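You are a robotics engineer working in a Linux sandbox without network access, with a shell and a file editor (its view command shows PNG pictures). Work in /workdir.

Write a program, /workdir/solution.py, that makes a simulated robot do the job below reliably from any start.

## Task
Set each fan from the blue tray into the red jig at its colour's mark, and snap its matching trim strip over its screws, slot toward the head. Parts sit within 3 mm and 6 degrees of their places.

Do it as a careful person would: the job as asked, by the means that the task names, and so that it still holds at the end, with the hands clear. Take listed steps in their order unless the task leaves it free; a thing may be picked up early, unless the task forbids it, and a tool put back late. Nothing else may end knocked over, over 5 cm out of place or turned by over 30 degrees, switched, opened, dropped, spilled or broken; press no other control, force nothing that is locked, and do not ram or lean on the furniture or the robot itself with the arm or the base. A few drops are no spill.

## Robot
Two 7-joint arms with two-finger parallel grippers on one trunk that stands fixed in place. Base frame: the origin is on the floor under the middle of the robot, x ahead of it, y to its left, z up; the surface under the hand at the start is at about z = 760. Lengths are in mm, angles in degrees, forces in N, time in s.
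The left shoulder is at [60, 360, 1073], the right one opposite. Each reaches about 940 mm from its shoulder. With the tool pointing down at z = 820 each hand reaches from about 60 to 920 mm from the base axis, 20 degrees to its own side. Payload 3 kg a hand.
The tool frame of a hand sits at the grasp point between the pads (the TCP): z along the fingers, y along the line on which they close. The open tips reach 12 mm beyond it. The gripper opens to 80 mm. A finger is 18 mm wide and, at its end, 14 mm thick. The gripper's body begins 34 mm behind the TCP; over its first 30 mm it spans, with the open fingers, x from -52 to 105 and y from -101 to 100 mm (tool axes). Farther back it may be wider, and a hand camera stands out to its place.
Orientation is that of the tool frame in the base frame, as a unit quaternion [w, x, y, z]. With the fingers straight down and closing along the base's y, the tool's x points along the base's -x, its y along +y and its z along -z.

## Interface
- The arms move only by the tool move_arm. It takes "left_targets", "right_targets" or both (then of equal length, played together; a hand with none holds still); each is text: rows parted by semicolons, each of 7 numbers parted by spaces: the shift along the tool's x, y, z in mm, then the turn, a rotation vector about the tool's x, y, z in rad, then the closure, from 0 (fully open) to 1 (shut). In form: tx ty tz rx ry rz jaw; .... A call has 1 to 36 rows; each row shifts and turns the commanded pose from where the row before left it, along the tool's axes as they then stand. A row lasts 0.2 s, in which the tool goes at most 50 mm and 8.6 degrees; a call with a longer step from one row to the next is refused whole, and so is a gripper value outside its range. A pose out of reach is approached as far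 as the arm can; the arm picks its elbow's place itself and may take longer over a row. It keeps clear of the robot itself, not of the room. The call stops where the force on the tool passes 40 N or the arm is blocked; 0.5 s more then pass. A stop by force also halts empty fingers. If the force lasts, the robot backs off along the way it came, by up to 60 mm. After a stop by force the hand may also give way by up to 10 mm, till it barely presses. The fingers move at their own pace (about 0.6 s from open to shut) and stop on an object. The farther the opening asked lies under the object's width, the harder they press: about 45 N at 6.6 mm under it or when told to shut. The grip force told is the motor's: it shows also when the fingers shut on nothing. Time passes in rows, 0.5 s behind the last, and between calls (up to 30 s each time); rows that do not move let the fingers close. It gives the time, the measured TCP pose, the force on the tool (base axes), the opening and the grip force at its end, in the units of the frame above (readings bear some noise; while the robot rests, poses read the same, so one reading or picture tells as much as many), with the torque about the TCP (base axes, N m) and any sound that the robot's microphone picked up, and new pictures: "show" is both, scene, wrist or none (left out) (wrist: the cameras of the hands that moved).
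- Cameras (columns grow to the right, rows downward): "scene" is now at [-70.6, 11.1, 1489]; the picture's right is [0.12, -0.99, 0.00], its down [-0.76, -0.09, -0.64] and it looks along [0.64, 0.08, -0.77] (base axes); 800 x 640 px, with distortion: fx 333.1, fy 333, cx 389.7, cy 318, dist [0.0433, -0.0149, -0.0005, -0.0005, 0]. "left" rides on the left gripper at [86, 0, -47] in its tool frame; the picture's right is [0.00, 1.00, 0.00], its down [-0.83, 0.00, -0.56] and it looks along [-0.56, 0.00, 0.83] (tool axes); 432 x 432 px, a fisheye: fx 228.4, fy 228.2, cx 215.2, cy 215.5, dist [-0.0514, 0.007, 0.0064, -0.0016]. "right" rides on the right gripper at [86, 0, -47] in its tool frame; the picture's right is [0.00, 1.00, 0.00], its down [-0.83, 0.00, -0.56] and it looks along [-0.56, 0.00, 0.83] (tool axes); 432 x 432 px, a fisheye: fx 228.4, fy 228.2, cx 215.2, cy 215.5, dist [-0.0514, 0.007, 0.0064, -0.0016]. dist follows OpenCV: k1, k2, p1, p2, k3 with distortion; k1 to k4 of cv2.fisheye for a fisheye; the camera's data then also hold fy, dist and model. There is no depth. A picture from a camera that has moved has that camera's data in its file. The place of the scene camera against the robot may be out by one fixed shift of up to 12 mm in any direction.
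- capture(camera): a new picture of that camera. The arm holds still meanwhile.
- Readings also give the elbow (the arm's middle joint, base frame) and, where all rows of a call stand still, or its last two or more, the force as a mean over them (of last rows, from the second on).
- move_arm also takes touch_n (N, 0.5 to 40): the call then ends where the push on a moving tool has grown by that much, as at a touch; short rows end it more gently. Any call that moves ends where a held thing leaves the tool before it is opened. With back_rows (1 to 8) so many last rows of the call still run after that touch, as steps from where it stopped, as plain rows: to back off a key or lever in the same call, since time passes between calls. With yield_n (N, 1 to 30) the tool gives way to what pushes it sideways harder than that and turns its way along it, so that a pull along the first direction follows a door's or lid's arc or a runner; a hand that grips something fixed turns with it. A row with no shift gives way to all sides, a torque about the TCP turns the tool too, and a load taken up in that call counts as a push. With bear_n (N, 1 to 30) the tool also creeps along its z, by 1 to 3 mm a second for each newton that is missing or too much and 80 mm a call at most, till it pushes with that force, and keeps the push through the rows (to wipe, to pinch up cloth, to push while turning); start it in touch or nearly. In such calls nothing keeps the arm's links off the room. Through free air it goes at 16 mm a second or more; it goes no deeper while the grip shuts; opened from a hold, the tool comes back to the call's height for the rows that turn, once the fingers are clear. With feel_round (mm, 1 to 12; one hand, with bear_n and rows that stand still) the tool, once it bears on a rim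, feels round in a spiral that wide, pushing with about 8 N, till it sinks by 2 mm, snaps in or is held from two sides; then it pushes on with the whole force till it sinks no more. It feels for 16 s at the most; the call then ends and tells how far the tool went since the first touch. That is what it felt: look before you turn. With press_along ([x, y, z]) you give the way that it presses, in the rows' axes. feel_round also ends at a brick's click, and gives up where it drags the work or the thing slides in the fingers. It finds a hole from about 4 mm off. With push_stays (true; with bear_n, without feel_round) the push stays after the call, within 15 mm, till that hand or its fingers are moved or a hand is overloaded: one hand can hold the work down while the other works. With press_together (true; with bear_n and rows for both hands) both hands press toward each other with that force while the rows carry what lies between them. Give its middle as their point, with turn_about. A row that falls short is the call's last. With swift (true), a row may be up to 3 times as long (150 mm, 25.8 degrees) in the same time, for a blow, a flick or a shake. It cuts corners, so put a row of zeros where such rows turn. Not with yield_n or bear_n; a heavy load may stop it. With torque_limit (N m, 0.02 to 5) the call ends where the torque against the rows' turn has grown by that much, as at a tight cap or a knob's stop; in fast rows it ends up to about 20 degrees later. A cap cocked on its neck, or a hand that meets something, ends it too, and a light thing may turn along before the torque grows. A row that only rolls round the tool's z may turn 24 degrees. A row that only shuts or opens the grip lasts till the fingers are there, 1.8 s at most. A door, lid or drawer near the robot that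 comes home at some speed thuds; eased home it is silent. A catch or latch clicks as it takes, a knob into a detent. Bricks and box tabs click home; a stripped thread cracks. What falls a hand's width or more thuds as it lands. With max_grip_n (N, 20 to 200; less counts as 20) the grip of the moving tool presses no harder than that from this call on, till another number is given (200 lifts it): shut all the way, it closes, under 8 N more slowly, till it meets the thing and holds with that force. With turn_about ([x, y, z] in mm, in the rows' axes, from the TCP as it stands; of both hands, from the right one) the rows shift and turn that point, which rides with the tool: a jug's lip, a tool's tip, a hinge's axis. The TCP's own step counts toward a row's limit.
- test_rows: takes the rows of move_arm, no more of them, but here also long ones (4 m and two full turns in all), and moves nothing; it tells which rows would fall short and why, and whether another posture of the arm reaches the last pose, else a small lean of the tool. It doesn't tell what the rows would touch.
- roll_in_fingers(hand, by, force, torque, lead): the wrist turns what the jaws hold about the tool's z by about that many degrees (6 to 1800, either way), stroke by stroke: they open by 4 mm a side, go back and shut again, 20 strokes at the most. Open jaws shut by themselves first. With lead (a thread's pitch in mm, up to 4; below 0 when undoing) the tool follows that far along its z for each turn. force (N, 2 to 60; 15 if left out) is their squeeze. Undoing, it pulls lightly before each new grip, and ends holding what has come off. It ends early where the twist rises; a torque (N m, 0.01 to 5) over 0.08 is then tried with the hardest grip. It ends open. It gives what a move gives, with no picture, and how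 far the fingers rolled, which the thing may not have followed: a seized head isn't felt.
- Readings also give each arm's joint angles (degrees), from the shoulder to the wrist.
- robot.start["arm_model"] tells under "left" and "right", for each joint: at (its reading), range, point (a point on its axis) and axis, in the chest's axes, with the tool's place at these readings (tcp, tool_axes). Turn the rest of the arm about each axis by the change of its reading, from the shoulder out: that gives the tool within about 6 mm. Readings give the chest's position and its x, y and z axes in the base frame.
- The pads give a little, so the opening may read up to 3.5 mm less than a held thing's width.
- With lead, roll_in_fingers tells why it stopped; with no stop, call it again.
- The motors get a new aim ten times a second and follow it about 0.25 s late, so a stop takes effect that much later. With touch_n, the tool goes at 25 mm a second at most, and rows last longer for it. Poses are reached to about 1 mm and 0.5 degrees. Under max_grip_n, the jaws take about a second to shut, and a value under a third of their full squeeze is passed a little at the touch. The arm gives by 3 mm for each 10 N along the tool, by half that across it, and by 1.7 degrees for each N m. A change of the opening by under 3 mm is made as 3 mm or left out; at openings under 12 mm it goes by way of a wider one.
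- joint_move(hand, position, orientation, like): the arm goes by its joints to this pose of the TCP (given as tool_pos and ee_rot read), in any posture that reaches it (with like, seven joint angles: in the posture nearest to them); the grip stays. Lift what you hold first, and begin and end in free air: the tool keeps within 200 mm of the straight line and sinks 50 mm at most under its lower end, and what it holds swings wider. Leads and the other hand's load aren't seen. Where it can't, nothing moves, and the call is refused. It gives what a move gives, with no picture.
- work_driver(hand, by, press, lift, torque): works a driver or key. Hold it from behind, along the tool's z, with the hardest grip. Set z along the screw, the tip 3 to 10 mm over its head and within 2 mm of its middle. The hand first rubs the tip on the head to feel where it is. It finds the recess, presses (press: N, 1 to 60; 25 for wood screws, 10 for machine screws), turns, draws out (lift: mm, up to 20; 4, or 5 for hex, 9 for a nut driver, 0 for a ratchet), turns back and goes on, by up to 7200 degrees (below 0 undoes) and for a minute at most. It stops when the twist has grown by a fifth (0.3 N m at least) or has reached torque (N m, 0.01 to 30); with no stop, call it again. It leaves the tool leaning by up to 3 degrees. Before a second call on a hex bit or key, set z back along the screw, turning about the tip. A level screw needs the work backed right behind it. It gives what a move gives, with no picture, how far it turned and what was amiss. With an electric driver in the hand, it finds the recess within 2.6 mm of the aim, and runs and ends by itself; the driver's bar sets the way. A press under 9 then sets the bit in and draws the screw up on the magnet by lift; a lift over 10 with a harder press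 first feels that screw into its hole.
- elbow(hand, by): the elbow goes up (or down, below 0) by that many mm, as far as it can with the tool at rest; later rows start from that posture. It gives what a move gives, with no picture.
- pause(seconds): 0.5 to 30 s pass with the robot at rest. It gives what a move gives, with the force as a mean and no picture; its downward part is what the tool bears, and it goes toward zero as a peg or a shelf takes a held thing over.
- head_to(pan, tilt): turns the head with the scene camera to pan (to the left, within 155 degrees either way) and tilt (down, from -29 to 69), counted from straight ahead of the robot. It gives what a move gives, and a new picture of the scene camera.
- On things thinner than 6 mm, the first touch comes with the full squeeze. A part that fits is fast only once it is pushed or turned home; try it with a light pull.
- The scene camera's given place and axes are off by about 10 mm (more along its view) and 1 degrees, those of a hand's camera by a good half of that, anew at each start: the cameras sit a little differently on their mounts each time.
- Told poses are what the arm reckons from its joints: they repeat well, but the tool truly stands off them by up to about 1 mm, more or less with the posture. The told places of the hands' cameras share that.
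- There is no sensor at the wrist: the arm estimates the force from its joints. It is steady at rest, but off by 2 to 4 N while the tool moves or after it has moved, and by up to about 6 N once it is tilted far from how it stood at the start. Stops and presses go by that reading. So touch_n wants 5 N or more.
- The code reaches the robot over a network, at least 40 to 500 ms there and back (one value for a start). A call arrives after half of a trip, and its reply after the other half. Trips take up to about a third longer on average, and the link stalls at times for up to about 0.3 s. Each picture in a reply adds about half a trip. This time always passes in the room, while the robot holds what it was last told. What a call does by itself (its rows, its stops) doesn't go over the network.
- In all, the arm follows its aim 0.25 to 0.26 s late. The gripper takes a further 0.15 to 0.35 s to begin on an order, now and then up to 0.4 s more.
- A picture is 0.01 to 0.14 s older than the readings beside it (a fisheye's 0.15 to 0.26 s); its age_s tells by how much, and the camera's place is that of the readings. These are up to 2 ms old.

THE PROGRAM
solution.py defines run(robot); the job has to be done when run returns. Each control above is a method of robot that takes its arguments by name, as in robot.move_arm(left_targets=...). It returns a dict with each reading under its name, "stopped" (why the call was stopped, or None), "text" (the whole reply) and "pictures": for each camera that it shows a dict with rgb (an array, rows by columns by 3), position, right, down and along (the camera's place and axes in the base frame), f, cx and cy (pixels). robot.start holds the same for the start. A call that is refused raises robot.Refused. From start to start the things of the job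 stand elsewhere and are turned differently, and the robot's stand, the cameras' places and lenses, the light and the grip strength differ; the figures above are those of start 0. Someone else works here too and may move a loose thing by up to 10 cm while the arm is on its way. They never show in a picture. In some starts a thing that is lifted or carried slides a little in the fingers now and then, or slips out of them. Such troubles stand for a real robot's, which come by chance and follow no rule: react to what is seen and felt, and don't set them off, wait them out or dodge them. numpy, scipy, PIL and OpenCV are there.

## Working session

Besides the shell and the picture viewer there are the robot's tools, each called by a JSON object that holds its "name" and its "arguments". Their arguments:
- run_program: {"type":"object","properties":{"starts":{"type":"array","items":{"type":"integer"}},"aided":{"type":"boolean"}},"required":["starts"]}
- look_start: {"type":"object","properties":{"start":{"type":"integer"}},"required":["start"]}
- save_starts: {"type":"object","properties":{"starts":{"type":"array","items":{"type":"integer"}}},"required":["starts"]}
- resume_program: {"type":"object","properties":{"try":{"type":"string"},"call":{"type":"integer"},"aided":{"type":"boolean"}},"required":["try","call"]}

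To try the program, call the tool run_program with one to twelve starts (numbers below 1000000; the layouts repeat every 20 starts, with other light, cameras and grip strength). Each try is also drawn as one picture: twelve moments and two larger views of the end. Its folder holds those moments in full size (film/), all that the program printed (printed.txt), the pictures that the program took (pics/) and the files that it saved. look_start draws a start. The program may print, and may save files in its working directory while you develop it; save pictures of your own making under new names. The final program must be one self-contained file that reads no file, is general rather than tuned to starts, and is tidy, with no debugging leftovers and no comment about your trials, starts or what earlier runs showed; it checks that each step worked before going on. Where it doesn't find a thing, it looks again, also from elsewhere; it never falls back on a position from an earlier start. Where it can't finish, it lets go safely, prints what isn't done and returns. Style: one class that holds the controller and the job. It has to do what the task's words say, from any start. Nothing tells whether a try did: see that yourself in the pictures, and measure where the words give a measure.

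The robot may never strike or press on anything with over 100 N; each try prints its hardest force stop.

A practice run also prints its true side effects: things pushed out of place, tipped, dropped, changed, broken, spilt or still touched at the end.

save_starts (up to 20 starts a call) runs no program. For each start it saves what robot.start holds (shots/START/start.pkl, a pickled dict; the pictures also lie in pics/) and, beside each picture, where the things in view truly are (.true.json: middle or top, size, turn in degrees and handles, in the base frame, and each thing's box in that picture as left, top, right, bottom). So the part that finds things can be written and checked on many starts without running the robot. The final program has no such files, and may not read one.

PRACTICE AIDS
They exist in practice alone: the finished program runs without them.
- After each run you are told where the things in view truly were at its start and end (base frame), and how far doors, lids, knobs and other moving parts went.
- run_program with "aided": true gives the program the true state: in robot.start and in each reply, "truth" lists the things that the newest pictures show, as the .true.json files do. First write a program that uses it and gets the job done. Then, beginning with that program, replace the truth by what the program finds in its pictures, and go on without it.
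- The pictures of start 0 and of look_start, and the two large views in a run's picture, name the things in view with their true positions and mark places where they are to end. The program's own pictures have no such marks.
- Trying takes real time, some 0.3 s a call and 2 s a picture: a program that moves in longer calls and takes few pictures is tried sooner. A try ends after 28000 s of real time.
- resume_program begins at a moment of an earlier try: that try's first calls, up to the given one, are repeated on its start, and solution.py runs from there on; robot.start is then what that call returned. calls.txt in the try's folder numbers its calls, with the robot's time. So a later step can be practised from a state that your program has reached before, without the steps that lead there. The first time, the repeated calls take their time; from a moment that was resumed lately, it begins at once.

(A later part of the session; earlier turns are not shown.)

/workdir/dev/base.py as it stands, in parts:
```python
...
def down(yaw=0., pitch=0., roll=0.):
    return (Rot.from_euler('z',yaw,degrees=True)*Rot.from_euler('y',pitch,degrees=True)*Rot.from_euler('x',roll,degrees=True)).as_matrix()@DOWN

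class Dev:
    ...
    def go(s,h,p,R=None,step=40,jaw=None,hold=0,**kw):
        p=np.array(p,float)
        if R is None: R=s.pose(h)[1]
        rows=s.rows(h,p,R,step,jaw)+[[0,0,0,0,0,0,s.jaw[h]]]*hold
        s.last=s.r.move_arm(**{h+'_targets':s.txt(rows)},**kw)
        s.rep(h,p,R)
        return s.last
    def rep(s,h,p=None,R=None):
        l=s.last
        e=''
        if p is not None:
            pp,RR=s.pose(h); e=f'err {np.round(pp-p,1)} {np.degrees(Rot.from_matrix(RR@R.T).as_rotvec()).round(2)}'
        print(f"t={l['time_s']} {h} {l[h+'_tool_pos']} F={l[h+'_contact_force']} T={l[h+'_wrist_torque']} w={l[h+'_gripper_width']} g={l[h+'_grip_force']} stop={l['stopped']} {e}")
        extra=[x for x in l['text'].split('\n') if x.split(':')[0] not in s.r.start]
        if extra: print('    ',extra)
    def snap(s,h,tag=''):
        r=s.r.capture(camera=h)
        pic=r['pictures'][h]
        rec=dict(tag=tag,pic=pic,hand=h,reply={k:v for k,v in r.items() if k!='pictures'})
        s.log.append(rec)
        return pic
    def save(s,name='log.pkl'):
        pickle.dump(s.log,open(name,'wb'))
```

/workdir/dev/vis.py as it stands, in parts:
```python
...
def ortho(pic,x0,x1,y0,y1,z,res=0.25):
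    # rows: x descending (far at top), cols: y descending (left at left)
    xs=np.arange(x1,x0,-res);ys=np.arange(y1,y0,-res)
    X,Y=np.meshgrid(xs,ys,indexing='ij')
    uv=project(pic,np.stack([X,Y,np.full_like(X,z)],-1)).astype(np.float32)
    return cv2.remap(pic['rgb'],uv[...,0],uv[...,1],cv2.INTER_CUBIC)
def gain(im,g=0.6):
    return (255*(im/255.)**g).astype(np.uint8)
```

View /workdir/view/a.png

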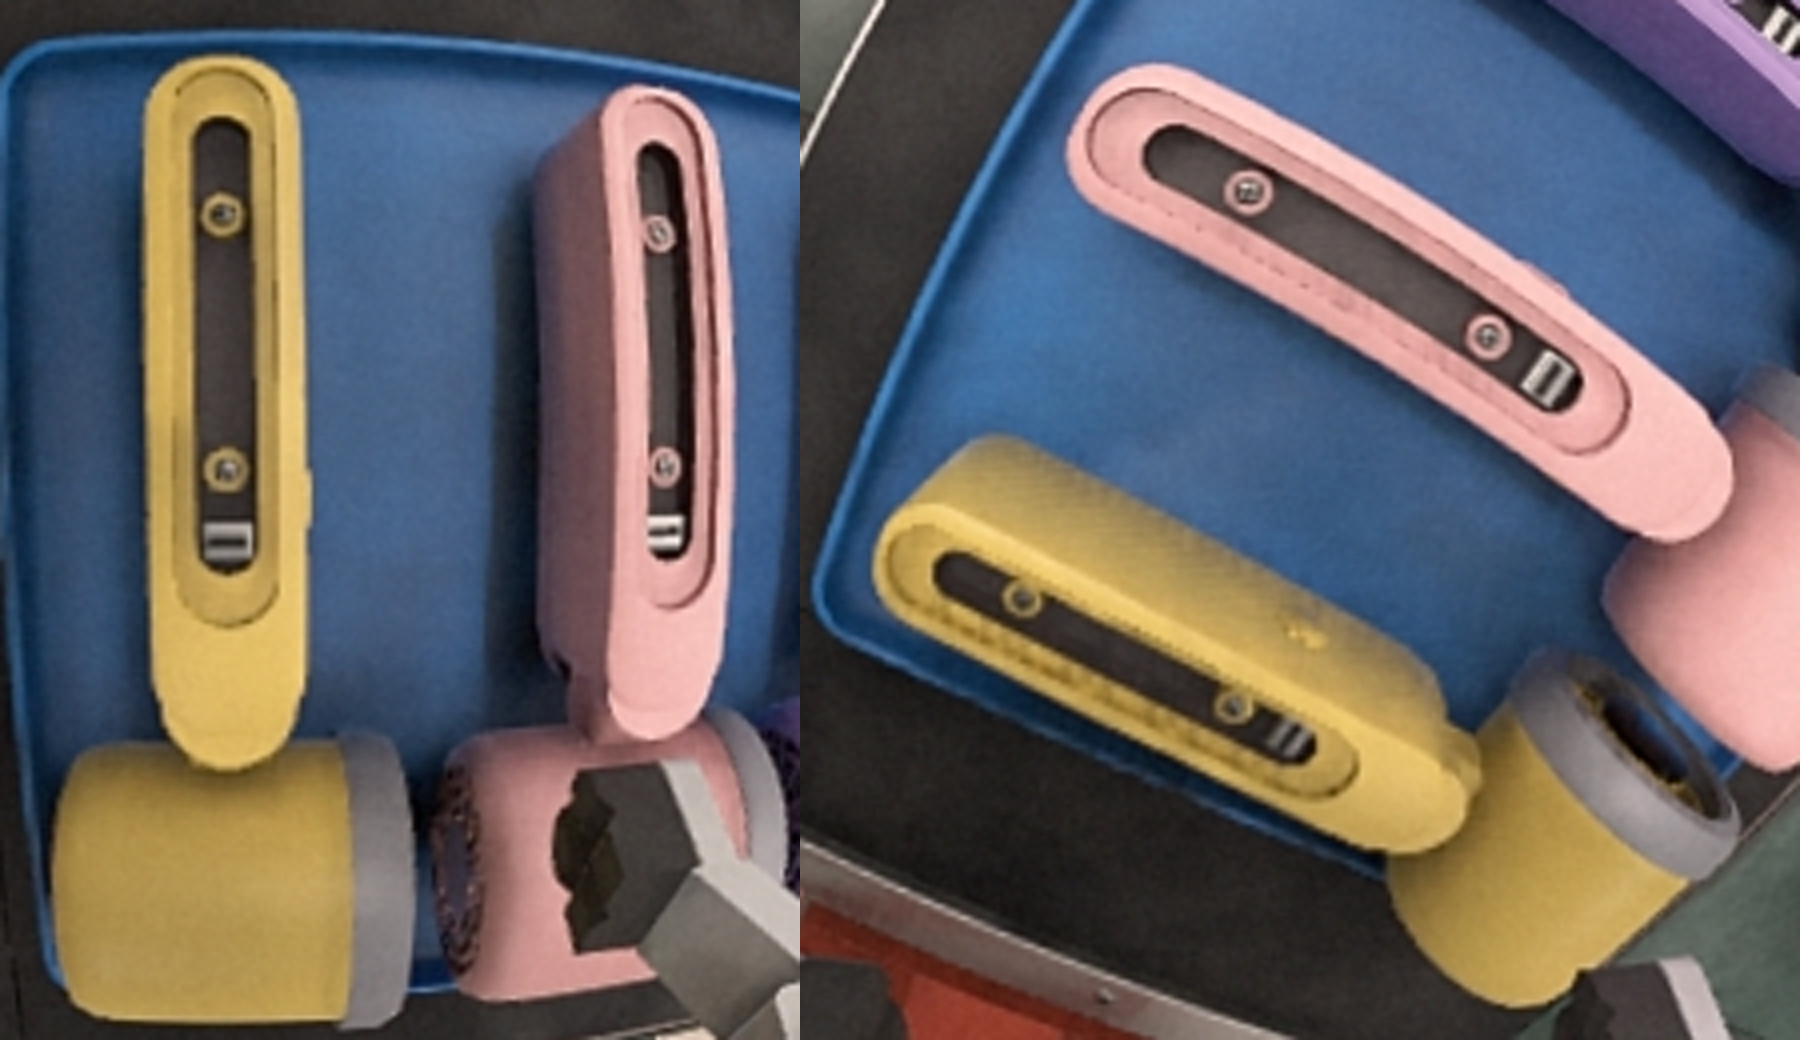

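View /workdir/view/b.png

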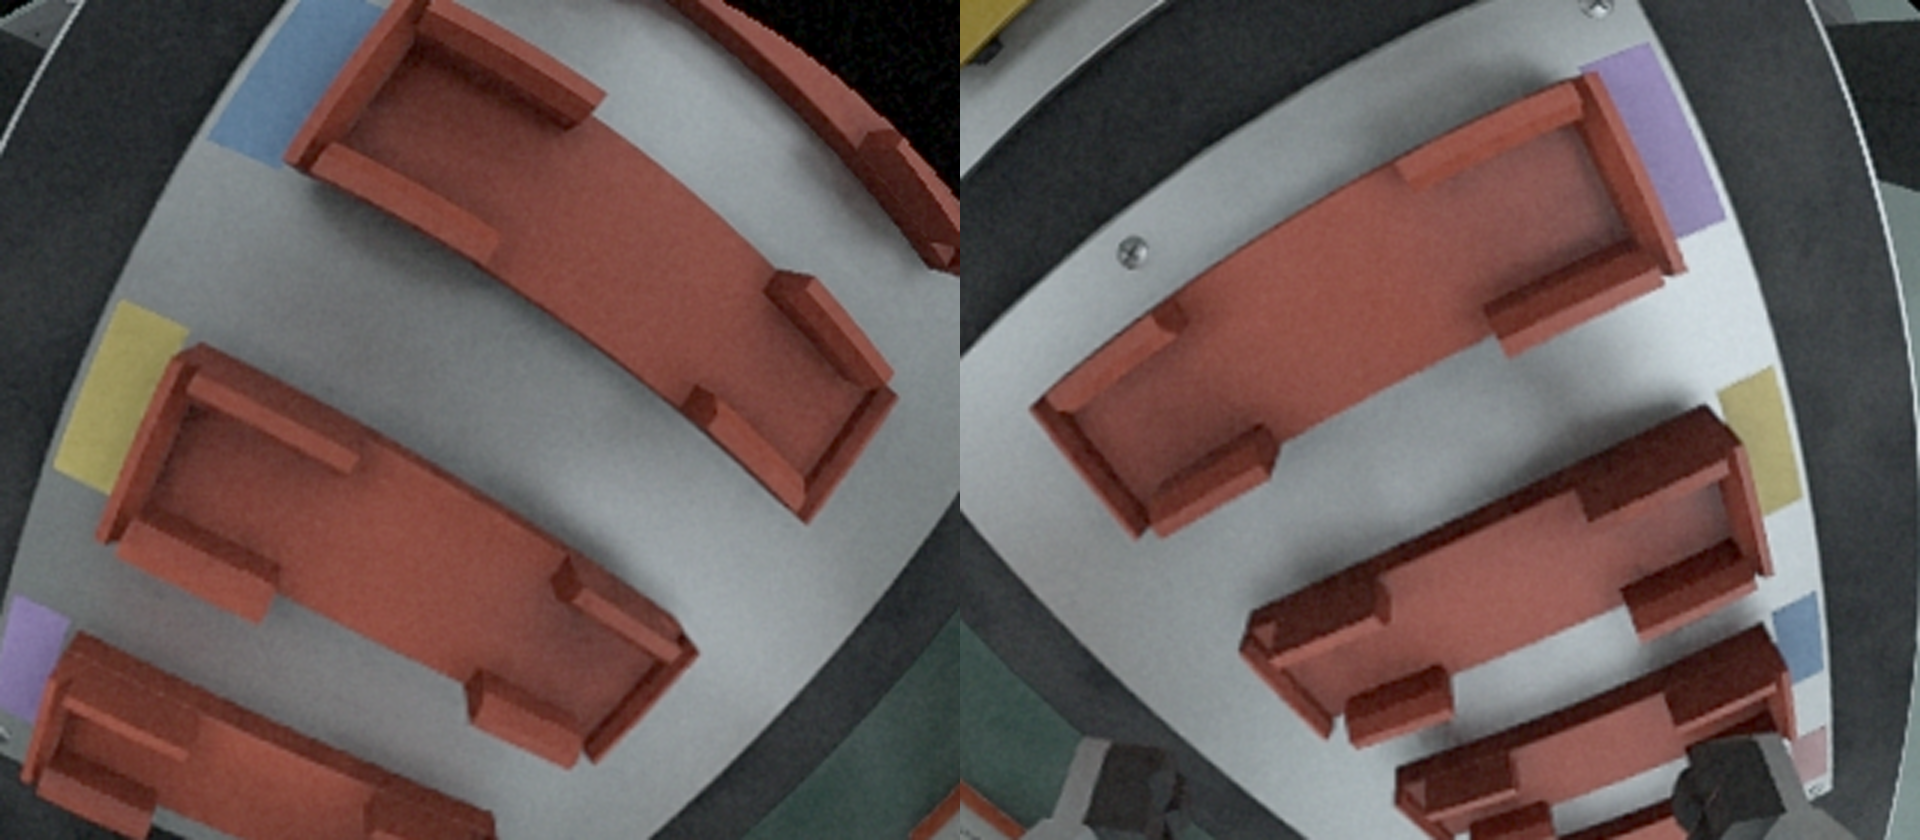

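```bash
cd /workdir; cat >> dev/vis.py <<'EOF'
def grid(im,x0,x1,y0,y1,res,step=10):
    im=im.copy()
    for x in np.arange(np.ceil(x0/step)*step,x1,step):
        r=int(round((x1-x)/res)); cv2.line(im,(0,r),(8,r),(0,255,0),1); cv2.putText(im,f'{x:.0f}',(9,r+3),0,0.35,(0,255,0),1)
    for y in np.arange(np.ceil(y0/step)*step,y1,step):
        c=int(round((y1-y)/res)); cv2.line(im,(c,0),(c,8),(0,255,0),1); cv2.putText(im,f'{y:.0f}',(c-10,18),0,0.3,(0,255,0),1)
    return im
EOF
python3 -c "
import sys; sys.path.insert(0,'dev')
from vis import *
L=pickle.load(open('runs/003_start0/log.pkl','rb'))
a=(400,620,-160,200)
ims=[grid(gain(ortho(L[i]['pic'],*a,764,0.4)),*a,0.4,20) for i in (6,8,18,20)]
Image.fromarray(np.vstack([np.hstack(ims[:2]),np.hstack(ims[2:])])).save('view/a.png')
"
```

```text
(no output)
```

View /workdir/view/a.png

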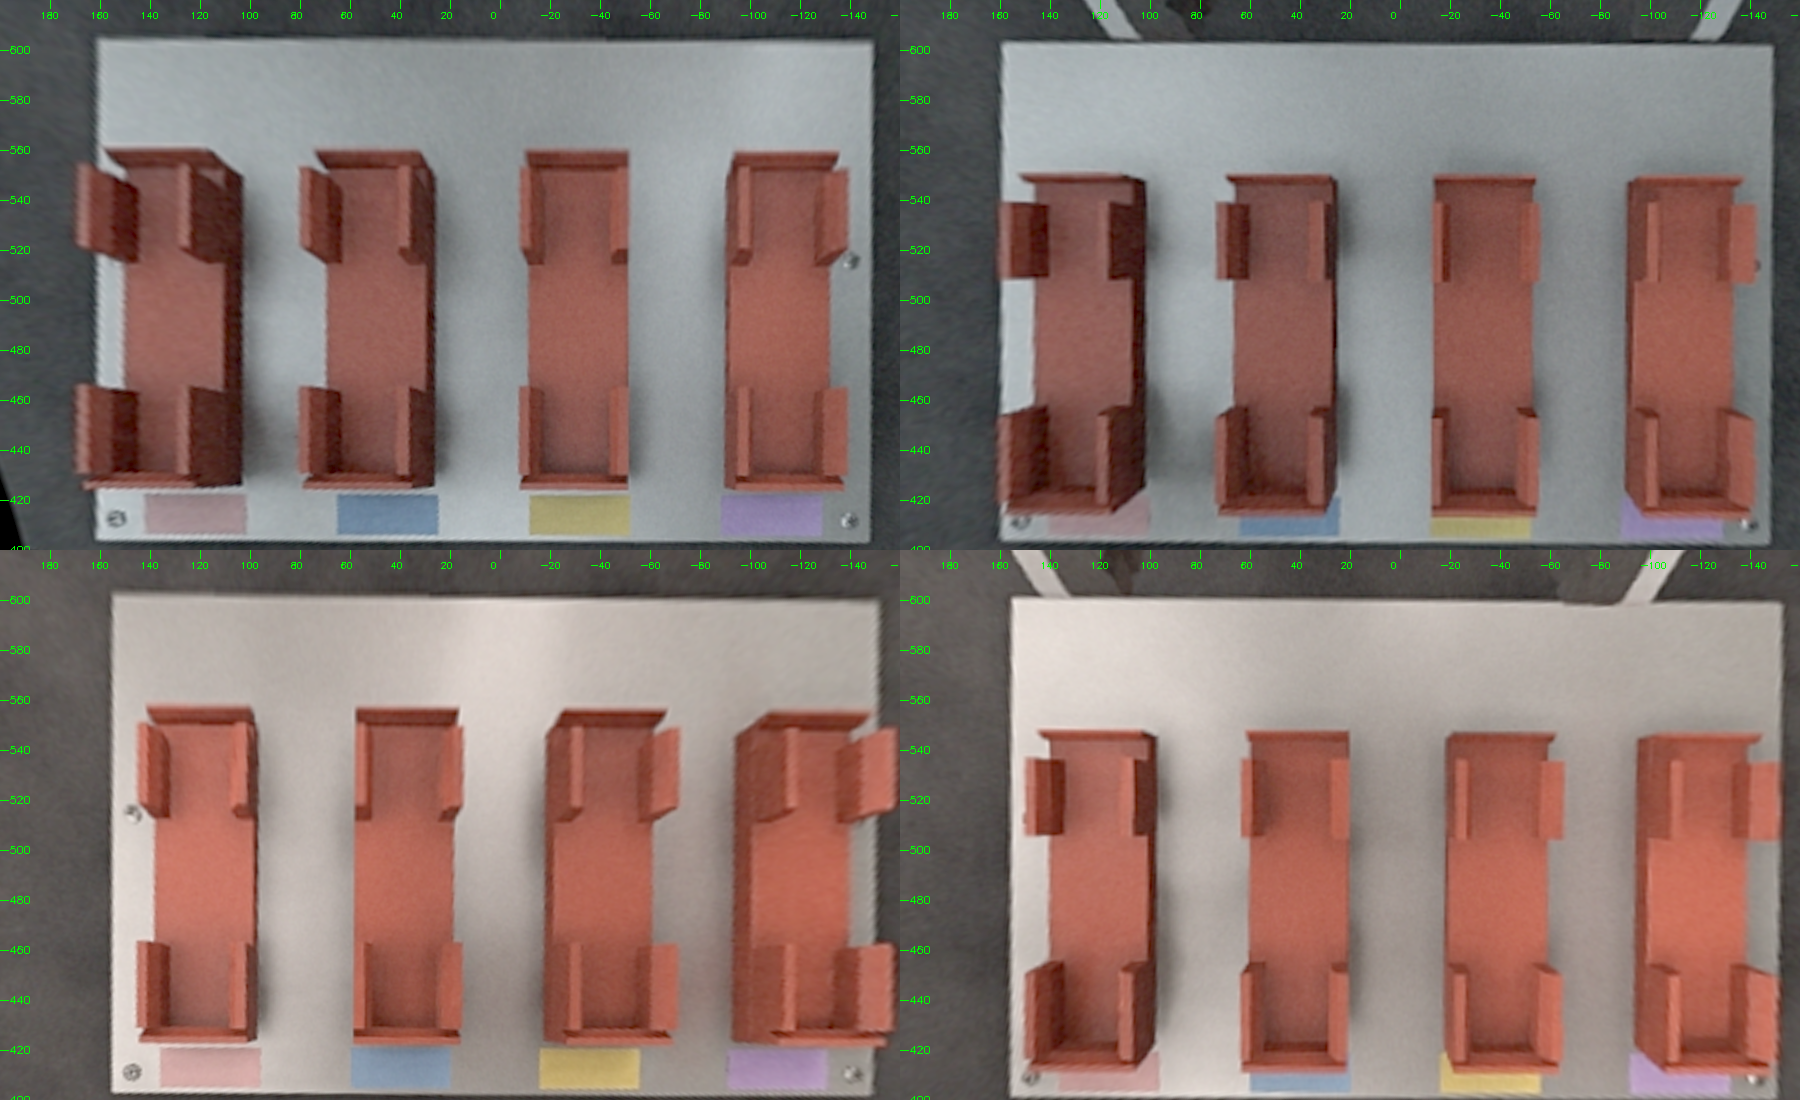

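View /workdir/runs/003_start0/film.png

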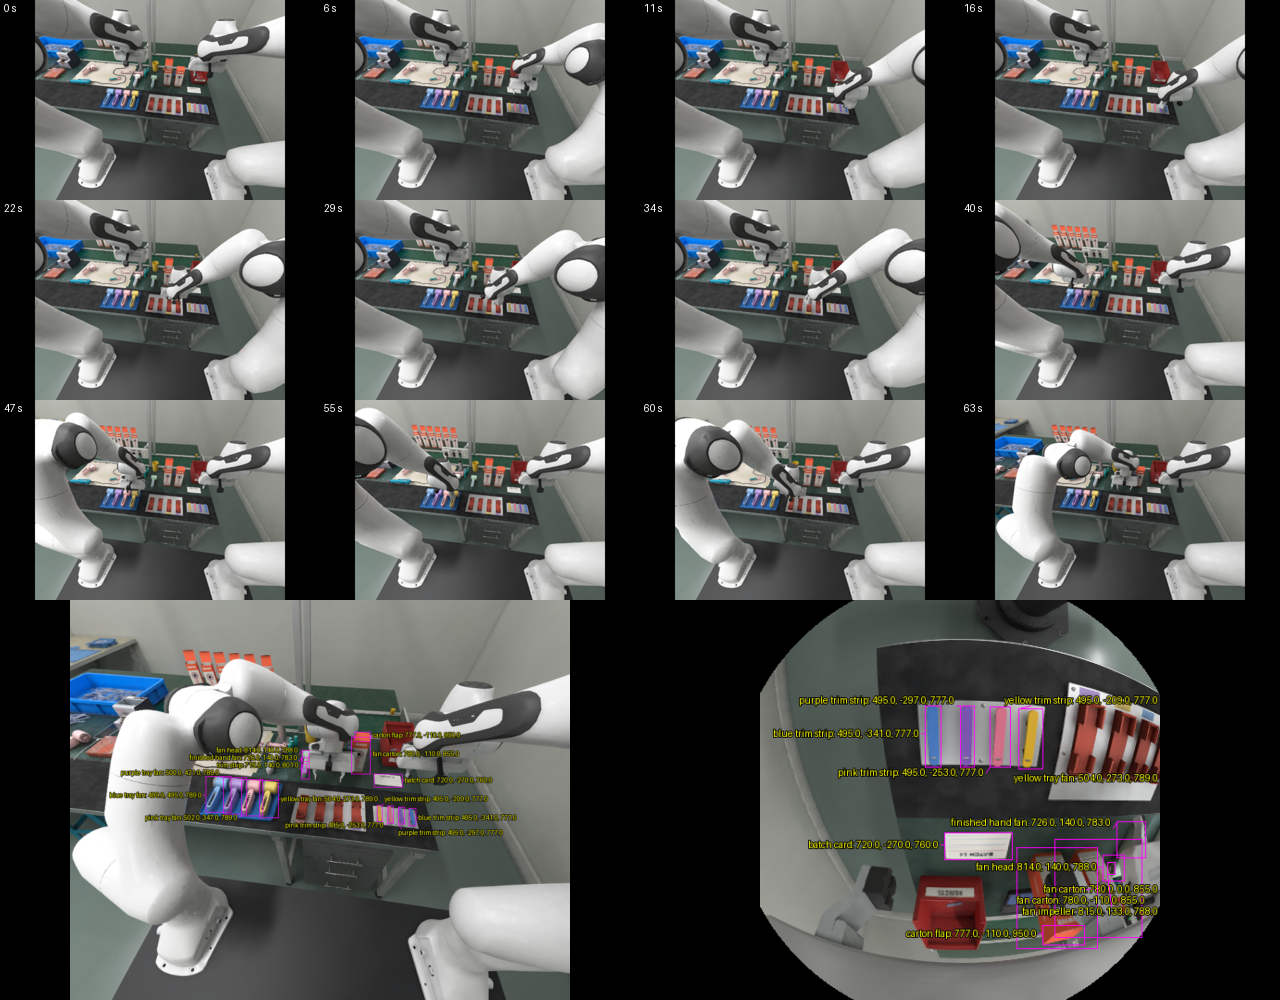

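```bash
cd /workdir; cat > dev/explore2.py <<'EOF'
def run(robot):
    d=Dev(robot)
    d.go('left',(500,400,1000),down(0))
    # side views of strips, nests
    d.go('right',(495,-330,900),down(90,-25)); 
    d.go('right',(495,-310,812),down(90,-25),hold=1); d.snap('right','stripside')
    d.go('right',(495,-310,900),down(90,-25))
    d.go('right',(490,-110,900),down(90,-20))
    d.go('right',(490,-110,835),down(90,-20),hold=1); d.snap('right','nestside')
    d.go('right',(490,-110,900),down(90,-20))
    d.go('right',(490,-35,900),down(0,-25))
    d.go('right',(440,-35,828),down(0,-25),hold=1); d.snap('right','nestend')
    d.go('right',(440,-35,860),down(0,0))
    d.go('right',(440,-297,860),down(0,-25))
    d.go('right',(470,-297,810),down(0,-25),hold=1); d.snap('right','stripend')
    d.go('right',(500,-275,860),down(0,0))
    for j in (0.5,0.825,1.0):
        d.go('right',(500,-275,860),down(0,0),jaw=j,hold=4); d.snap('right','jaw%.2f'%j)
    # small corrections
    for k in range(4):
        d.go('right',(580,-60,830),down(0),hold=1)
    for dx in (0.3,0.3,0.3,-0.3,-0.3,-0.3,0,0):
        d.last=robot.move_arm(right_targets=f'{dx} {dx} 0 0 0 0 1'); d.rep('right')
    # touch plate
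    d.go('right',(580,-60,785),down(0),hold=1)
    d.go('right',(580,-60,765),down(0),step=1,touch_n=5)
    d.last=robot.pause(seconds=0.5); d.rep('right')
    for k in range(4):
        d.last=robot.move_arm(right_targets='0 0 1 0 0 0 1; 0 0 0 0 0 0 1; 0 0 0 0 0 0 1'); d.rep('right')
    d.snap('right','touchplate')
    for k in range(7):
        d.last=robot.move_arm(right_targets='0 0 -1 0 0 0 1; 0 0 0 0 0 0 1; 0 0 0 0 0 0 1'); d.rep('right')
    d.go('right',(580,-60,830),down(0))
    # touch nest floor
    d.go('right',(485,-35,830),down(0))
    d.go('right',(485,-35,800),down(0))
    d.go('right',(485,-35,775),down(0),step=1,touch_n=5)
    for k in range(3):
        d.last=robot.move_arm(right_targets='0 0 1 0 0 0 1; 0 0 0 0 0 0 1; 0 0 0 0 0 0 1'); d.rep('right')
    d.go('right',(485,-35,860),down(0))
    # table
    d.go('right',(590,-250,860),down(0))
    d.go('right',(590,-250,782),down(0))
    d.go('right',(590,-250,762),down(0),step=1,touch_n=5)
    for k in range(3):
        d.last=robot.move_arm(right_targets='0 0 1 0 0 0 1; 0 0 0 0 0 0 1; 0 0 0 0 0 0 1'); d.rep('right')
    d.go('right',(590,-250,900),down(0))
    # look at the right gripper with the left camera
    d.go('right',(480,-20,950),down(90),jaw=0.825)
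    d.go('left',(480,200,1000),down(-90,-45))
    d.go('left',(480,95,940),down(-90,-45),hold=1); d.snap('left','gripper')
    d.go('left',(480,200,1000),down(-90,-45))
    d.go('left',(480,280,900),down(90,-15))
    d.go('left',(480,250,900),down(90,-15))
    d.go('left',(480,260,860),down(90,-15),hold=1); d.snap('left','fanside')
    d.go('left',(480,260,930),down(0,0))
    d.go('left',(480,500,930),down(-90,-15))
    d.go('left',(480,505,860),down(-90,-15),hold=1); d.snap('left','fanside2')
    d.save()
EOF
cat dev/base.py dev/explore2.py > solution.py
```

```text
(no output)
```

{"name": "run_program", "arguments": {"starts": [0]}}

```text
start 0: the program ran to its end; ended at 125 s after 78 calls; force stops 0; side effects: none; picture: runs/004_start0/film.png
truly, at the start (base frame, mm): pink tray fan middle [502.0, 347.0, 789.0], turned 1.0 degrees; blue tray fan middle [499.0, 495.0, 789.0], turned 1.0 degrees; yellow tray fan middle [504.0, 273.0, 789.0], turned 1.0 degrees; purple tray fan middle [500.0, 421.0, 789.0], turned 1.0 degrees; pink trim strip middle [495.0, -253.0, 777.0], turned 0.0 degrees; blue trim strip middle [495.0, -341.0, 777.0], turned 0.0 degrees; yellow trim strip middle [495.0, -209.0, 777.0], turned 0.0 degrees; purple trim strip middle [495.0, -297.0, 777.0], turned 0.0 degrees; carton flap middle [777.0, -110.0, 950.0], turned to -0.0 degrees (shut 0.0, open 150.0); trim strip middle [715.0, 315.0, 801.0], turned 0.0 degrees; trim strip middle [715.0, 140.0, 801.0], turned 0.0 degrees; fan carton middle [780.0, -110.0, 855.0], turned -90.0 degrees; finished hand fan middle [726.0, 315.0, 783.0], turned 0.0 degrees; fan tray middle [502.0, 384.0, 767.0], turned -89.0 degrees; finished hand fan middle [726.0, 140.0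, 783.0], turned 0.0 degrees; batch card middle [720.0, -270.0, 760.0], turned -90.0 degrees
truly, at the end (base frame, mm): pink tray fan middle [502.0, 347.0, 789.0], turned 1.0 degrees; blue tray fan middle [499.0, 495.0, 789.0], turned 1.0 degrees; yellow tray fan middle [504.0, 273.0, 789.0], turned 1.0 degrees; purple tray fan middle [500.0, 421.0, 789.0], turned 1.0 degrees; pink trim strip middle [495.0, -253.0, 777.0], turned 0.0 degrees; blue trim strip middle [495.0, -341.0, 777.0], turned 0.0 degrees; yellow trim strip middle [495.0, -209.0, 777.0], turned 0.0 degrees; purple trim strip middle [495.0, -297.0, 777.0], turned 0.0 degrees; fan tray middle [502.0, 384.0, 767.0], turned -89.0 degrees; battery cell middle [762.0, 564.0, 771.0], turned -158.0 degrees; handle shell middle [767.0, 550.0, 766.0], turned -68.0 degrees; trim strip middle [715.0, 315.0, 801.0], turned 0.0 degrees; fan carton middle [780.0, 0.0, 855.0], turned -90.0 degrees; trim strip middle [715.0, 140.0, 801.0], turned 0.0 degrees; finished hand fan middle [726.0, 315.0, 783.0], turned 0.0 degrees; fan button middle [742.0, 327.0, 784.0], slid to -0.0 (shut 0.0, open 1.0)
truly, parts that move: carton flap turns from 0 (shut) to 150 (open) degrees: -0 at the start, -0 to -0 on the way, -0 at the end; carton flap turns from 0 (shut) to 150 (open) degrees: -0 at the start, -0 to -0 on the way, -0 at the end; carton flap turns from 0 (shut) to 150 (open) degrees: 125 at the start, 125 to 125 on the way, 125 at the end; fan head turns from 0 (shut) to 80 (open) degrees: 0 at the start, 0 to 0 on the way, 0 at the end; top pedestal drawer slides from 0 (shut) to 455 (open) mm: 0 at the start, 0 to 0 on the way, 0 at the end; fan button slides from 0 (shut) to 1 (open) mm: -0 at the start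, -0 to -0 on the way, -0 at the end
 ['left_mean force: [-1.45, -0.08, -1.26]', 'right_mean force: [-3.49, -1.43, 6.94]', "right joints allow a turn about the tool's z of: [150.0, -260.0]"]
t=96.7 right [589.2, -249.9, 896.5] F=[0.3, 1.7, -2.2] T=[-0.08, 0.05, 0.03] w=0.0 g=34.7 stop=None err [-0.8  0.1 -3.5] [ 0.   -0.23 -0.34]
     ["right joints allow a turn about the tool's z of: [110.0, -260.0]"]
t=99.9 right [479.3, -20.2, 951.4] F=[1.1, 1.4, -0.7] T=[0.07, 0.08, -0.14] w=14.0 g=0.0 stop=None err [-0.7 -0.2  1.4] [-0.   -0.16  0.4 ]
     ["right joints allow a turn about the tool's z of: [170.0, -190.0]"]
t=103.4 left [480.1, 199.9, 1000.5] F=[-1.2, 0.2, 0.4] T=[-0.02, 0.1, 0.1] w=80.0 g=0.1 stop=None err [ 0.1 -0.1  0.5] [ 0.1  -0.24 -0.16]
     ["left joints allow a turn about the tool's z of: [90.0, -240.0]"]
t=105.3 left [480.7, 94.6, 940.1] F=[-0.9, -0.2, -1.8] T=[0.03, -0.13, 0.07] w=80.0 g=0.1 stop=None err [ 0.7 -0.4  0.1] [ 0.03 -0.11 -0.04]
     ["left joints allow a turn about the tool's z of: [80.0, -240.0]"]
t=107.4 left [478.3, 200.8, 999.8] F=[-0.7, 0.2, -0.7] T=[0.0, -0.06, 0.12] w=80.0 g=0.2 stop=None err [-1.7  0.8 -0.2] [-0.05  0.37  0.46]
     ["left joints allow a turn about the tool's z of: [90.0, -240.0]"]
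t=113.2 left [481.1, 279.4, 899.5] F=[-0.3, 0.9, 0.5] T=[-0.12, 0.21, -0.02] w=80.0 g=0.0 stop=None err [ 1.1 -0.6 -0.5] [-0.22 -0.17  0.06]
     ["left joints allow a turn about the tool's z of: [360.0, -50.0]"]
t=114.2 left [480.0, 250.2, 900.3] F=[-0.8, 1.2, -0.9] T=[-0.23, -0.02, -0.12] w=80.0 g=0.0 stop=None err [0.  0.2 0.3] [ 0.03 -0.22 -0.19]
     ["left joints allow a turn about the tool's z of: [330.0, -40.0]"]
t=115.7 left [480.4, 258.9, 859.9] F=[-0.7, 1.3, -0.6] T=[-0.18, 0.07, 0.04] w=80.0 g=0.0 stop=None err [ 0.4 -1.1 -0.1] [-0.14  0.27 -0.21]
     ["left joints allow a turn about the tool's z of: [330.0, -50.0]"]
t=119.4 left [479.3, 260.1, 929.9] F=[-1.6, 1.7, -1.0] T=[-0.31, -0.07, -0.18] w=80.0 g=0.1 stop=None err [-0.7  0.1 -0.1] [-0.11 -0.23 -0.34]
     ["left joints allow a turn about the tool's z of: [220.0, -150.0]"]
t=122.7 left [478.0, 500.7, 930.8] F=[-1.3, 0.7, 0.8] T=[-0.12, -0.14, -0.06] w=80.0 g=0.0 stop=None err [-2.   0.7  0.8] [ 0.45 -0.02  0.49]
     ["left joints allow a turn about the tool's z of: [80.0, -240.0]"]
t=124.1 left [479.0, 504.5, 859.7] F=[-2.0, 0.4, 0.6] T=[0.07, -0.14, -0.06] w=80.0 g=0.0 stop=None err [-1.  -0.5 -0.3] [-0.12  0.35  0.2 ]
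     ["left joints allow a turn about the tool's z of: [80.0, -250.0]"]
```

```bash
cd /workdir; grep -v '^     \["' runs/004_start0/printed.txt | sed -e 's/"right joints allow.*//' -e "s/'left_mean force: [^']*', //" | head -90 | cut -c1-190; python3 -c "
import sys; sys.path.insert(0,'dev')
from vis import *
L=pickle.load(open('runs/004_start0/log.pkl','rb'))
print([l['tag'] for l in L])
ims=[cv2.resize(gain(l['pic']['rgb'],0.7),None,fx=1.4,fy=1.4,interpolation=cv2.INTER_CUBIC) for l in L]
Image.fromarray(np.vstack([np.hstack(ims[0:3]),np.hstack(ims[3:6])])).save('view/a.png')
Image.fromarray(np.vstack([np.hstack(ims[6:9]),np.hstack(ims[8:11])])).save('view/b.png')
"
```

```text
t=1.7 left [499.2, 399.9, 999.6] F=[-0.1, 0.5, 0.3] T=[-0.03, -0.16, -0.12] w=80.0 g=0.1 stop=None err [-0.8 -0.1 -0.4] [-0.11  0.   -0.11]
t=5.0 right [495.4, -329.6, 900.2] F=[-2.2, 0.4, -0.5] T=[0.06, -0.1, -0.11] w=80.0 g=0.1 stop=None err [0.4 0.4 0.2] [ 0.16 -0.16 -0.04]
t=6.7 right [494.5, -310.6, 811.2] F=[-0.7, 0.0, -1.0] T=[0.0, -0.05, -0.05] w=80.0 g=0.2 stop=None err [-0.5 -0.6 -0.8] [-0.17  0.02 -0.08]
t=8.6 right [494.9, -309.8, 900.3] F=[-0.4, 0.6, -0.8] T=[0.04, 0.04, -0.08] w=80.0 g=0.0 stop=None err [-0.1  0.2  0.3] [-0.25  0.1  -0.06]
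t=10.5 right [489.9, -109.9, 900.6] F=[0.3, -1.4, 1.0] T=[0.18, 0.03, -0.06] w=80.0 g=0.0 stop=None err [-0.1  0.1  0.6] [0.03 0.12 0.27]
t=11.9 right [489.6, -110.1, 835.3] F=[-1.0, 0.5, -0.5] T=[0.09, -0.09, 0.0] w=80.0 g=0.1 stop=None err [-0.4 -0.1  0.3] [ 0.2   0.03 -0.16]
t=13.8 right [489.6, -109.8, 900.8] F=[0.6, 0.2, -1.6] T=[0.09, 0.01, -0.09] w=80.0 g=0.1 stop=None err [-0.4  0.2  0.8] [ 0.11 -0.04 -0.25]
t=17.0 right [491.1, -35.2, 899.3] F=[1.2, 0.3, -2.5] T=[0.13, 0.03, -0.12] w=80.0 g=0.0 stop=None err [ 1.1 -0.2 -0.7] [-0.16  0.04  0.2 ]
t=18.7 right [439.1, -34.9, 828.0] F=[2.1, 0.0, -2.0] T=[0.08, 0.23, -0.14] w=80.0 g=0.0 stop=None err [-0.9  0.1  0. ] [-0.19 -0.07  0.31]
t=20.8 right [440.4, -34.8, 860.2] F=[-0.1, 1.7, -1.1] T=[-0.27, 0.0, -0.09] w=80.0 g=0.1 stop=None err [0.4 0.2 0.2] [ 0.34  0.   -0.11]
t=23.2 right [439.4, -297.8, 860.0] F=[-0.4, 1.5, -1.3] T=[-0.13, 0.01, -0.26] w=80.0 g=0.1 stop=None err [-0.6 -0.8  0. ] [0.   0.18 0.  ]
t=24.8 right [470.5, -296.7, 810.2] F=[0.8, 1.4, -1.2] T=[-0.08, 0.09, -0.14] w=80.0 g=0.0 stop=None err [0.5 0.3 0.2] [ 0.   -0.29  0.  ]
t=27.1 right [499.9, -275.7, 859.6] F=[1.9, -0.3, -1.3] T=[0.01, 0.11, -0.06] w=80.0 g=0.0 stop=None err [-0.1 -0.7 -0.4] [-0.23  0.11 -0.23]
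t=28.9 right [500.0, -274.4, 860.0] F=[0.1, -0.4, -1.9] T=[0.03, -0.12, -0.08] w=40.2 g=0.0 stop=None err [0.  0.6 0. ] [0.34 0.11 0.34]
     ['right_mean force: [0.13, -0.42, -1.85]', 
t=31.3 right [499.9, -275.4, 860.1] F=[-1.1, 1.3, -1.9] T=[-0.11, -0.19, -0.08] w=14.0 g=0.1 stop=None err [-0.1 -0.4  0.1] [-0.23  0.   -0.23]
     ['right_mean force: [-1.17, 1.18, -1.95]', 
t=33.6 right [499.9, -274.2, 859.9] F=[-0.8, 0.7, -2.0] T=[-0.08, -0.16, -0.08] w=0.0 g=34.7 stop=None err [-0.1  0.8 -0.1] [-0.23  0.   -0.23]
     ['right_mean force: [-0.77, 0.75, -1.91]', 
t=36.4 right [579.2, -59.5, 831.5] F=[0.4, -0.1, 0.5] T=[0.09, 0.05, -0.02] w=0.0 g=34.6 stop=None err [-0.8  0.5  1.5] [0.34 0.11 0.23]
t=37.7 right [580.3, -60.5, 830.8] F=[2.0, 0.4, -0.1] T=[0.02, 0.24, -0.06] w=0.0 g=35.3 stop=None err [ 0.3 -0.5  0.8] [-0.23 -0.11  0.23]
t=38.9 right [580.3, -59.9, 829.7] F=[0.6, 0.2, -0.2] T=[0.03, 0.13, 0.01] w=0.0 g=34.3 stop=None err [ 0.3  0.1 -0.3] [ 0.23  0.   -0.34]
t=40.2 right [579.2, -59.8, 829.8] F=[0.9, 0.4, 0.7] T=[0.01, 0.1, 0.01] w=0.0 g=34.8 stop=None err [-0.8  0.2 -0.2] [-0.23 -0.11  0.23]
t=41.3 right [579.2, -59.8, 829.8] F=[0.8, 0.4, 0.7] T=[-0.02, 0.08, -0.01] w=0.0 g=35.2 stop=None 
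t=42.4 right [579.2, -59.8, 829.8] F=[0.9, 0.4, 0.7] T=[0.0, 0.1, -0.01] w=0.0 g=34.8 stop=None 
t=43.4 right [579.1, -58.7, 829.8] F=[-0.1, -0.8, 0.7] T=[0.11, -0.04, -0.01] w=0.0 g=34.6 stop=None 
t=44.5 right [579.1, -58.8, 829.7] F=[0.0, -0.8, 0.8] T=[0.1, -0.02, 0.01] w=0.0 g=34.4 stop=None 
t=45.5 right [579.1, -59.6, 830.0] F=[-0.5, -0.4, -0.4] T=[0.02, -0.03, -0.07] w=0.0 g=34.6 stop=None 
t=46.6 right [579.1, -59.6, 829.9] F=[-0.4, -0.4, -0.3] T=[0.03, -0.01, -0.05] w=0.0 g=35.3 stop=None 
t=47.6 right [579.1, -59.6, 830.0] F=[-0.4, -0.4, -0.3] T=[0.04, 0.0, -0.07] w=0.0 g=34.3 stop=None 
     ['right_mean force: [-0.44, -0.41, -0.34]', 
t=48.7 right [579.1, -59.6, 829.9] F=[-0.5, -0.5, -0.4] T=[0.03, -0.03, -0.07] w=0.0 g=35.0 stop=None 
     ['right_mean force: [-0.44, -0.41, -0.34]', 
t=50.2 right [580.8, -60.1, 784.6] F=[-1.8, -0.7, -1.2] T=[0.01, -0.22, -0.09] w=0.0 g=35.4 stop=None err [ 0.8 -0.1 -0.4] [ 0.34  0.11 -0.34]
t=52.6 right [580.3, -60.1, 779.2] F=[-2.4, -0.4, 0.6] T=[0.05, -0.28, -0.06] w=0.0 g=35.3 stop=stopped in row 8 (right hand): the force on the tool changed by as much as was asked; the comm
t=53.9 right [580.3, -60.1, 779.2] F=[-2.4, -0.4, 0.5] T=[0.06, -0.28, -0.05] w=0.0 g=34.6 stop=None 
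     ['right_mean force: [-2.37, -0.4, 0.5]']
t=55.4 right [580.2, -60.2, 779.1] F=[-2.6, -1.2, 2.8] T=[0.02, -0.21, -0.08] w=0.0 g=35.3 stop=None 
     ['right_mean force: [-2.86, -1.14, 2.69]', 
t=56.8 right [580.2, -60.2, 779.1] F=[-3.3, -1.6, 4.9] T=[0.0, -0.21, -0.08] w=0.0 g=34.9 stop=None 
     ['right_mean force: [-3.27, -1.58, 4.89]', 
t=58.3 right [580.2, -60.2, 779.1] F=[-4.1, -2.1, 7.1] T=[-0.02, -0.2, -0.1] w=0.0 g=35.2 stop=None 
     ['right_mean force: [-4.15, -2.15, 7.16]', 
t=59.7 right [580.2, -60.2, 779.1] F=[-5.1, -2.7, 9.3] T=[-0.03, -0.19, -0.09] w=0.0 g=35.0 stop=None 
     ['right_mean force: [-5.02, -2.71, 9.38]', 
t=61.7 right [580.2, -60.2, 779.1] F=[-4.1, -2.3, 7.1] T=[-0.03, -0.2, -0.09] w=0.0 g=34.9 stop=None 
     ['right_mean force: [-4.13, -2.21, 7.13]', 
t=63.1 right [580.2, -60.2, 779.1] F=[-3.3, -1.7, 4.9] T=[0.0, -0.22, -0.11] w=0.0 g=34.9 stop=None 
     ['right_mean force: [-3.27, -1.65, 4.87]', 
t=64.6 right [580.3, -60.2, 779.1] F=[-2.4, -1.2, 2.8] T=[0.05, -0.21, -0.1] w=0.0 g=35.2 stop=None 
     ['right_mean force: [-2.46, -1.15, 2.83]', 
t=66.0 right [580.2, -60.2, 779.2] F=[-1.8, -0.6, 0.4] T=[0.07, -0.23, -0.08] w=0.0 g=34.8 stop=None 
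     ['right_mean force: [-1.7, -0.67, 0.47]', 
t=67.5 right [580.4, -60.4, 780.1] F=[-0.5, -1.0, -0.1] T=[0.09, -0.09, -0.07] w=0.0 g=35.1 stop=None 
     ['right_mean force: [-0.55, -1.04, -0.15]', 
t=68.9 right [580.2, -60.0, 781.1] F=[-0.9, -0.1, -0.9] T=[0.04, -0.13, -0.07] w=0.0 g=34.9 stop=None 
     ['right_mean force: [-0.93, -0.33, -0.8]', 
t=70.4 right [580.3, -60.2, 781.8] F=[0.2, 0.6, -0.3] T=[-0.04, 0.01, -0.09] w=0.0 g=34.8 stop=None 
     ['right_mean force: [0.13, 0.51, -0.35]', 
t=71.7 right [579.5, -59.9, 830.2] F=[-0.3, 0.4, -0.7] T=[0.06, 0.0, -0.06] w=0.0 g=34.8 stop=None err [-0.5  0.1  0.2] [-0.23 -0.34 -0.34]
t=73.2 right [485.6, -35.5, 830.5] F=[-0.6, 0.5, -0.3] T=[-0.03, -0.11, -0.06] w=0.0 g=35.0 stop=None err [ 0.6 -0.5  0.5] [-0.11 -0.11 -0.11]
t=74.4 right [484.5, -34.7, 798.9] F=[-0.7, -0.2, -0.2] T=[0.05, 0.0, -0.05] w=0.0 g=34.6 stop=None err [-0.5  0.3 -1.1] [0.11 0.34 0.34]
t=78.2 right [484.4, -34.3, 788.7] F=[0.8, -0.8, -0.6] T=[0.19, 0.07, 0.02] w=0.0 g=35.1 stop=stopped in row 15 (right hand): the force on the tool changed by as much as was asked; the comma
t=79.6 right [484.4, -34.3, 788.7] F=[0.2, -1.3, 1.9] T=[0.15, 0.05, -0.02] w=0.0 g=34.8 stop=None 
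     ['right_mean force: [0.12, -1.32, 1.94]', 
t=81.1 right [484.4, -34.3, 788.6] F=[-0.6, -2.0, 4.4] T=[0.14, 0.05, -0.01] w=0.0 g=34.8 stop=None 
     ['right_mean force: [-0.65, -2.0, 4.46]', 
t=82.6 right [484.4, -34.3, 788.6] F=[-1.5, -2.7, 6.8] T=[0.13, 0.02, -0.01] w=0.0 g=34.6 stop=None 
     ['right_mean force: [-1.44, -2.62, 6.89]', 
t=83.9 right [485.1, -36.0, 856.3] F=[1.6, 1.6, -2.2] T=[-0.14, 0.21, -0.07] w=0.0 g=34.7 stop=None err [ 0.1 -1.  -3.7] [ 0.11 -0.11 -0.34]
t=86.0 right [591.1, -250.0, 860.2] F=[-1.9, 0.9, -0.5] T=[-0.03, -0.07, -0.06] w=0.0 g=34.4 stop=None err [1.1 0.  0.2] [0.   0.11 0.11]
t=87.2 right [589.6, -249.0, 783.0] F=[-1.2, 2.8, 0.1] T=[-0.25, -0.05, -0.06] w=0.0 g=34.6 stop=None err [-0.4  1.   1. ] [-0.11  0.11  0.11]
t=90.7 right [589.6, -249.8, 771.9] F=[-0.8, -0.8, -0.4] T=[0.2, 0.04, -0.03] w=0.0 g=34.5 stop=stopped in row 13 (right hand): the force on the tool changed by as much as was asked; the com
t=92.2 right [589.7, -249.7, 771.9] F=[-1.6, -1.0, 2.1] T=[0.26, 0.06, -0.04] w=0.0 g=34.7 stop=None 
     ['right_mean force: [-1.61, -0.99, 2.18]', 
t=93.6 right [589.7, -249.7, 771.9] F=[-2.5, -1.2, 4.6] T=[0.24, 0.08, -0.01] w=0.0 g=34.6 stop=None 
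     ['right_mean force: [-2.56, -1.23, 4.62]', 
t=95.0 right [589.7, -249.7, 771.9] F=[-3.5, -1.4, 7.0] T=[0.25, 0.1, -0.02] w=0.0 g=34.7 stop=None 
     ['right_mean force: [-3.49, -1.43, 6.94]', 
t=96.7 right [589.2, -249.9, 896.5] F=[0.3, 1.7, -2.2] T=[-0.08, 0.05, 0.03] w=0.0 g=34.7 stop=None err [-0.8  0.1 -3.5] [ 0.   -0.23 -0.34]
t=99.9 right [479.3, -20.2, 951.4] F=[1.1, 1.4, -0.7] T=[0.07, 0.08, -0.14] w=14.0 g=0.0 stop=None err [-0.7 -0.2  1.4] [-0.   -0.16  0.4 ]
t=103.4 left [480.1, 199.9, 1000.5] F=[-1.2, 0.2, 0.4] T=[-0.02, 0.1, 0.1] w=80.0 g=0.1 stop=None err [ 0.1 -0.1  0.5] [ 0.1  -0.24 -0.16]
t=105.3 left [480.7, 94.6, 940.1] F=[-0.9, -0.2, -1.8] T=[0.03, -0.13, 0.07] w=80.0 g=0.1 stop=None err [ 0.7 -0.4  0.1] [ 0.03 -0.11 -0.04]
t=107.4 left [478.3, 200.8, 999.8] F=[-0.7, 0.2, -0.7] T=[0.0, -0.06, 0.12] w=80.0 g=0.2 stop=None err [-1.7  0.8 -0.2] [-0.05  0.37  0.46]
t=113.2 left [481.1, 279.4, 899.5] F=[-0.3, 0.9, 0.5] T=[-0.12, 0.21, -0.02] w=80.0 g=0.0 stop=None err [ 1.1 -0.6 -0.5] [-0.22 -0.17  0.06]
t=114.2 left [480.0, 250.2, 900.3] F=[-0.8, 1.2, -0.9] T=[-0.23, -0.02, -0.12] w=80.0 g=0.0 stop=None err [0.  0.2 0.3] [ 0.03 -0.22 -0.19]
t=115.7 left [480.4, 258.9, 859.9] F=[-0.7, 1.3, -0.6] T=[-0.18, 0.07, 0.04] w=80.0 g=0.0 stop=None err [ 0.4 -1.1 -0.1] [-0.14  0.27 -0.21]
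t=119.4 left [479.3, 260.1, 929.9] F=[-1.6, 1.7, -1.0] T=[-0.31, -0.07, -0.18] w=80.0 g=0.1 stop=None err [-0.7  0.1 -0.1] [-0.11 -0.23 -0.34]
t=122.7 left [478.0, 500.7, 930.8] F=[-1.3, 0.7, 0.8] T=[-0.12, -0.14, -0.06] w=80.0 g=0.0 stop=None err [-2.   0.7  0.8] [ 0.45 -0.02  0.49]
t=124.1 left [479.0, 504.5, 859.7] F=[-2.0, 0.4, 0.6] T=[0.07, -0.14, -0.06] w=80.0 g=0.0 stop=None err [-1.  -0.5 -0.3] [-0.12  0.35  0.2 ]
['stripside', 'nestside', 'nestend', 'stripend', 'jaw0.50', 'jaw0.82', 'jaw1.00', 'touchplate', 'gripper', 'fanside', 'fanside2']
```

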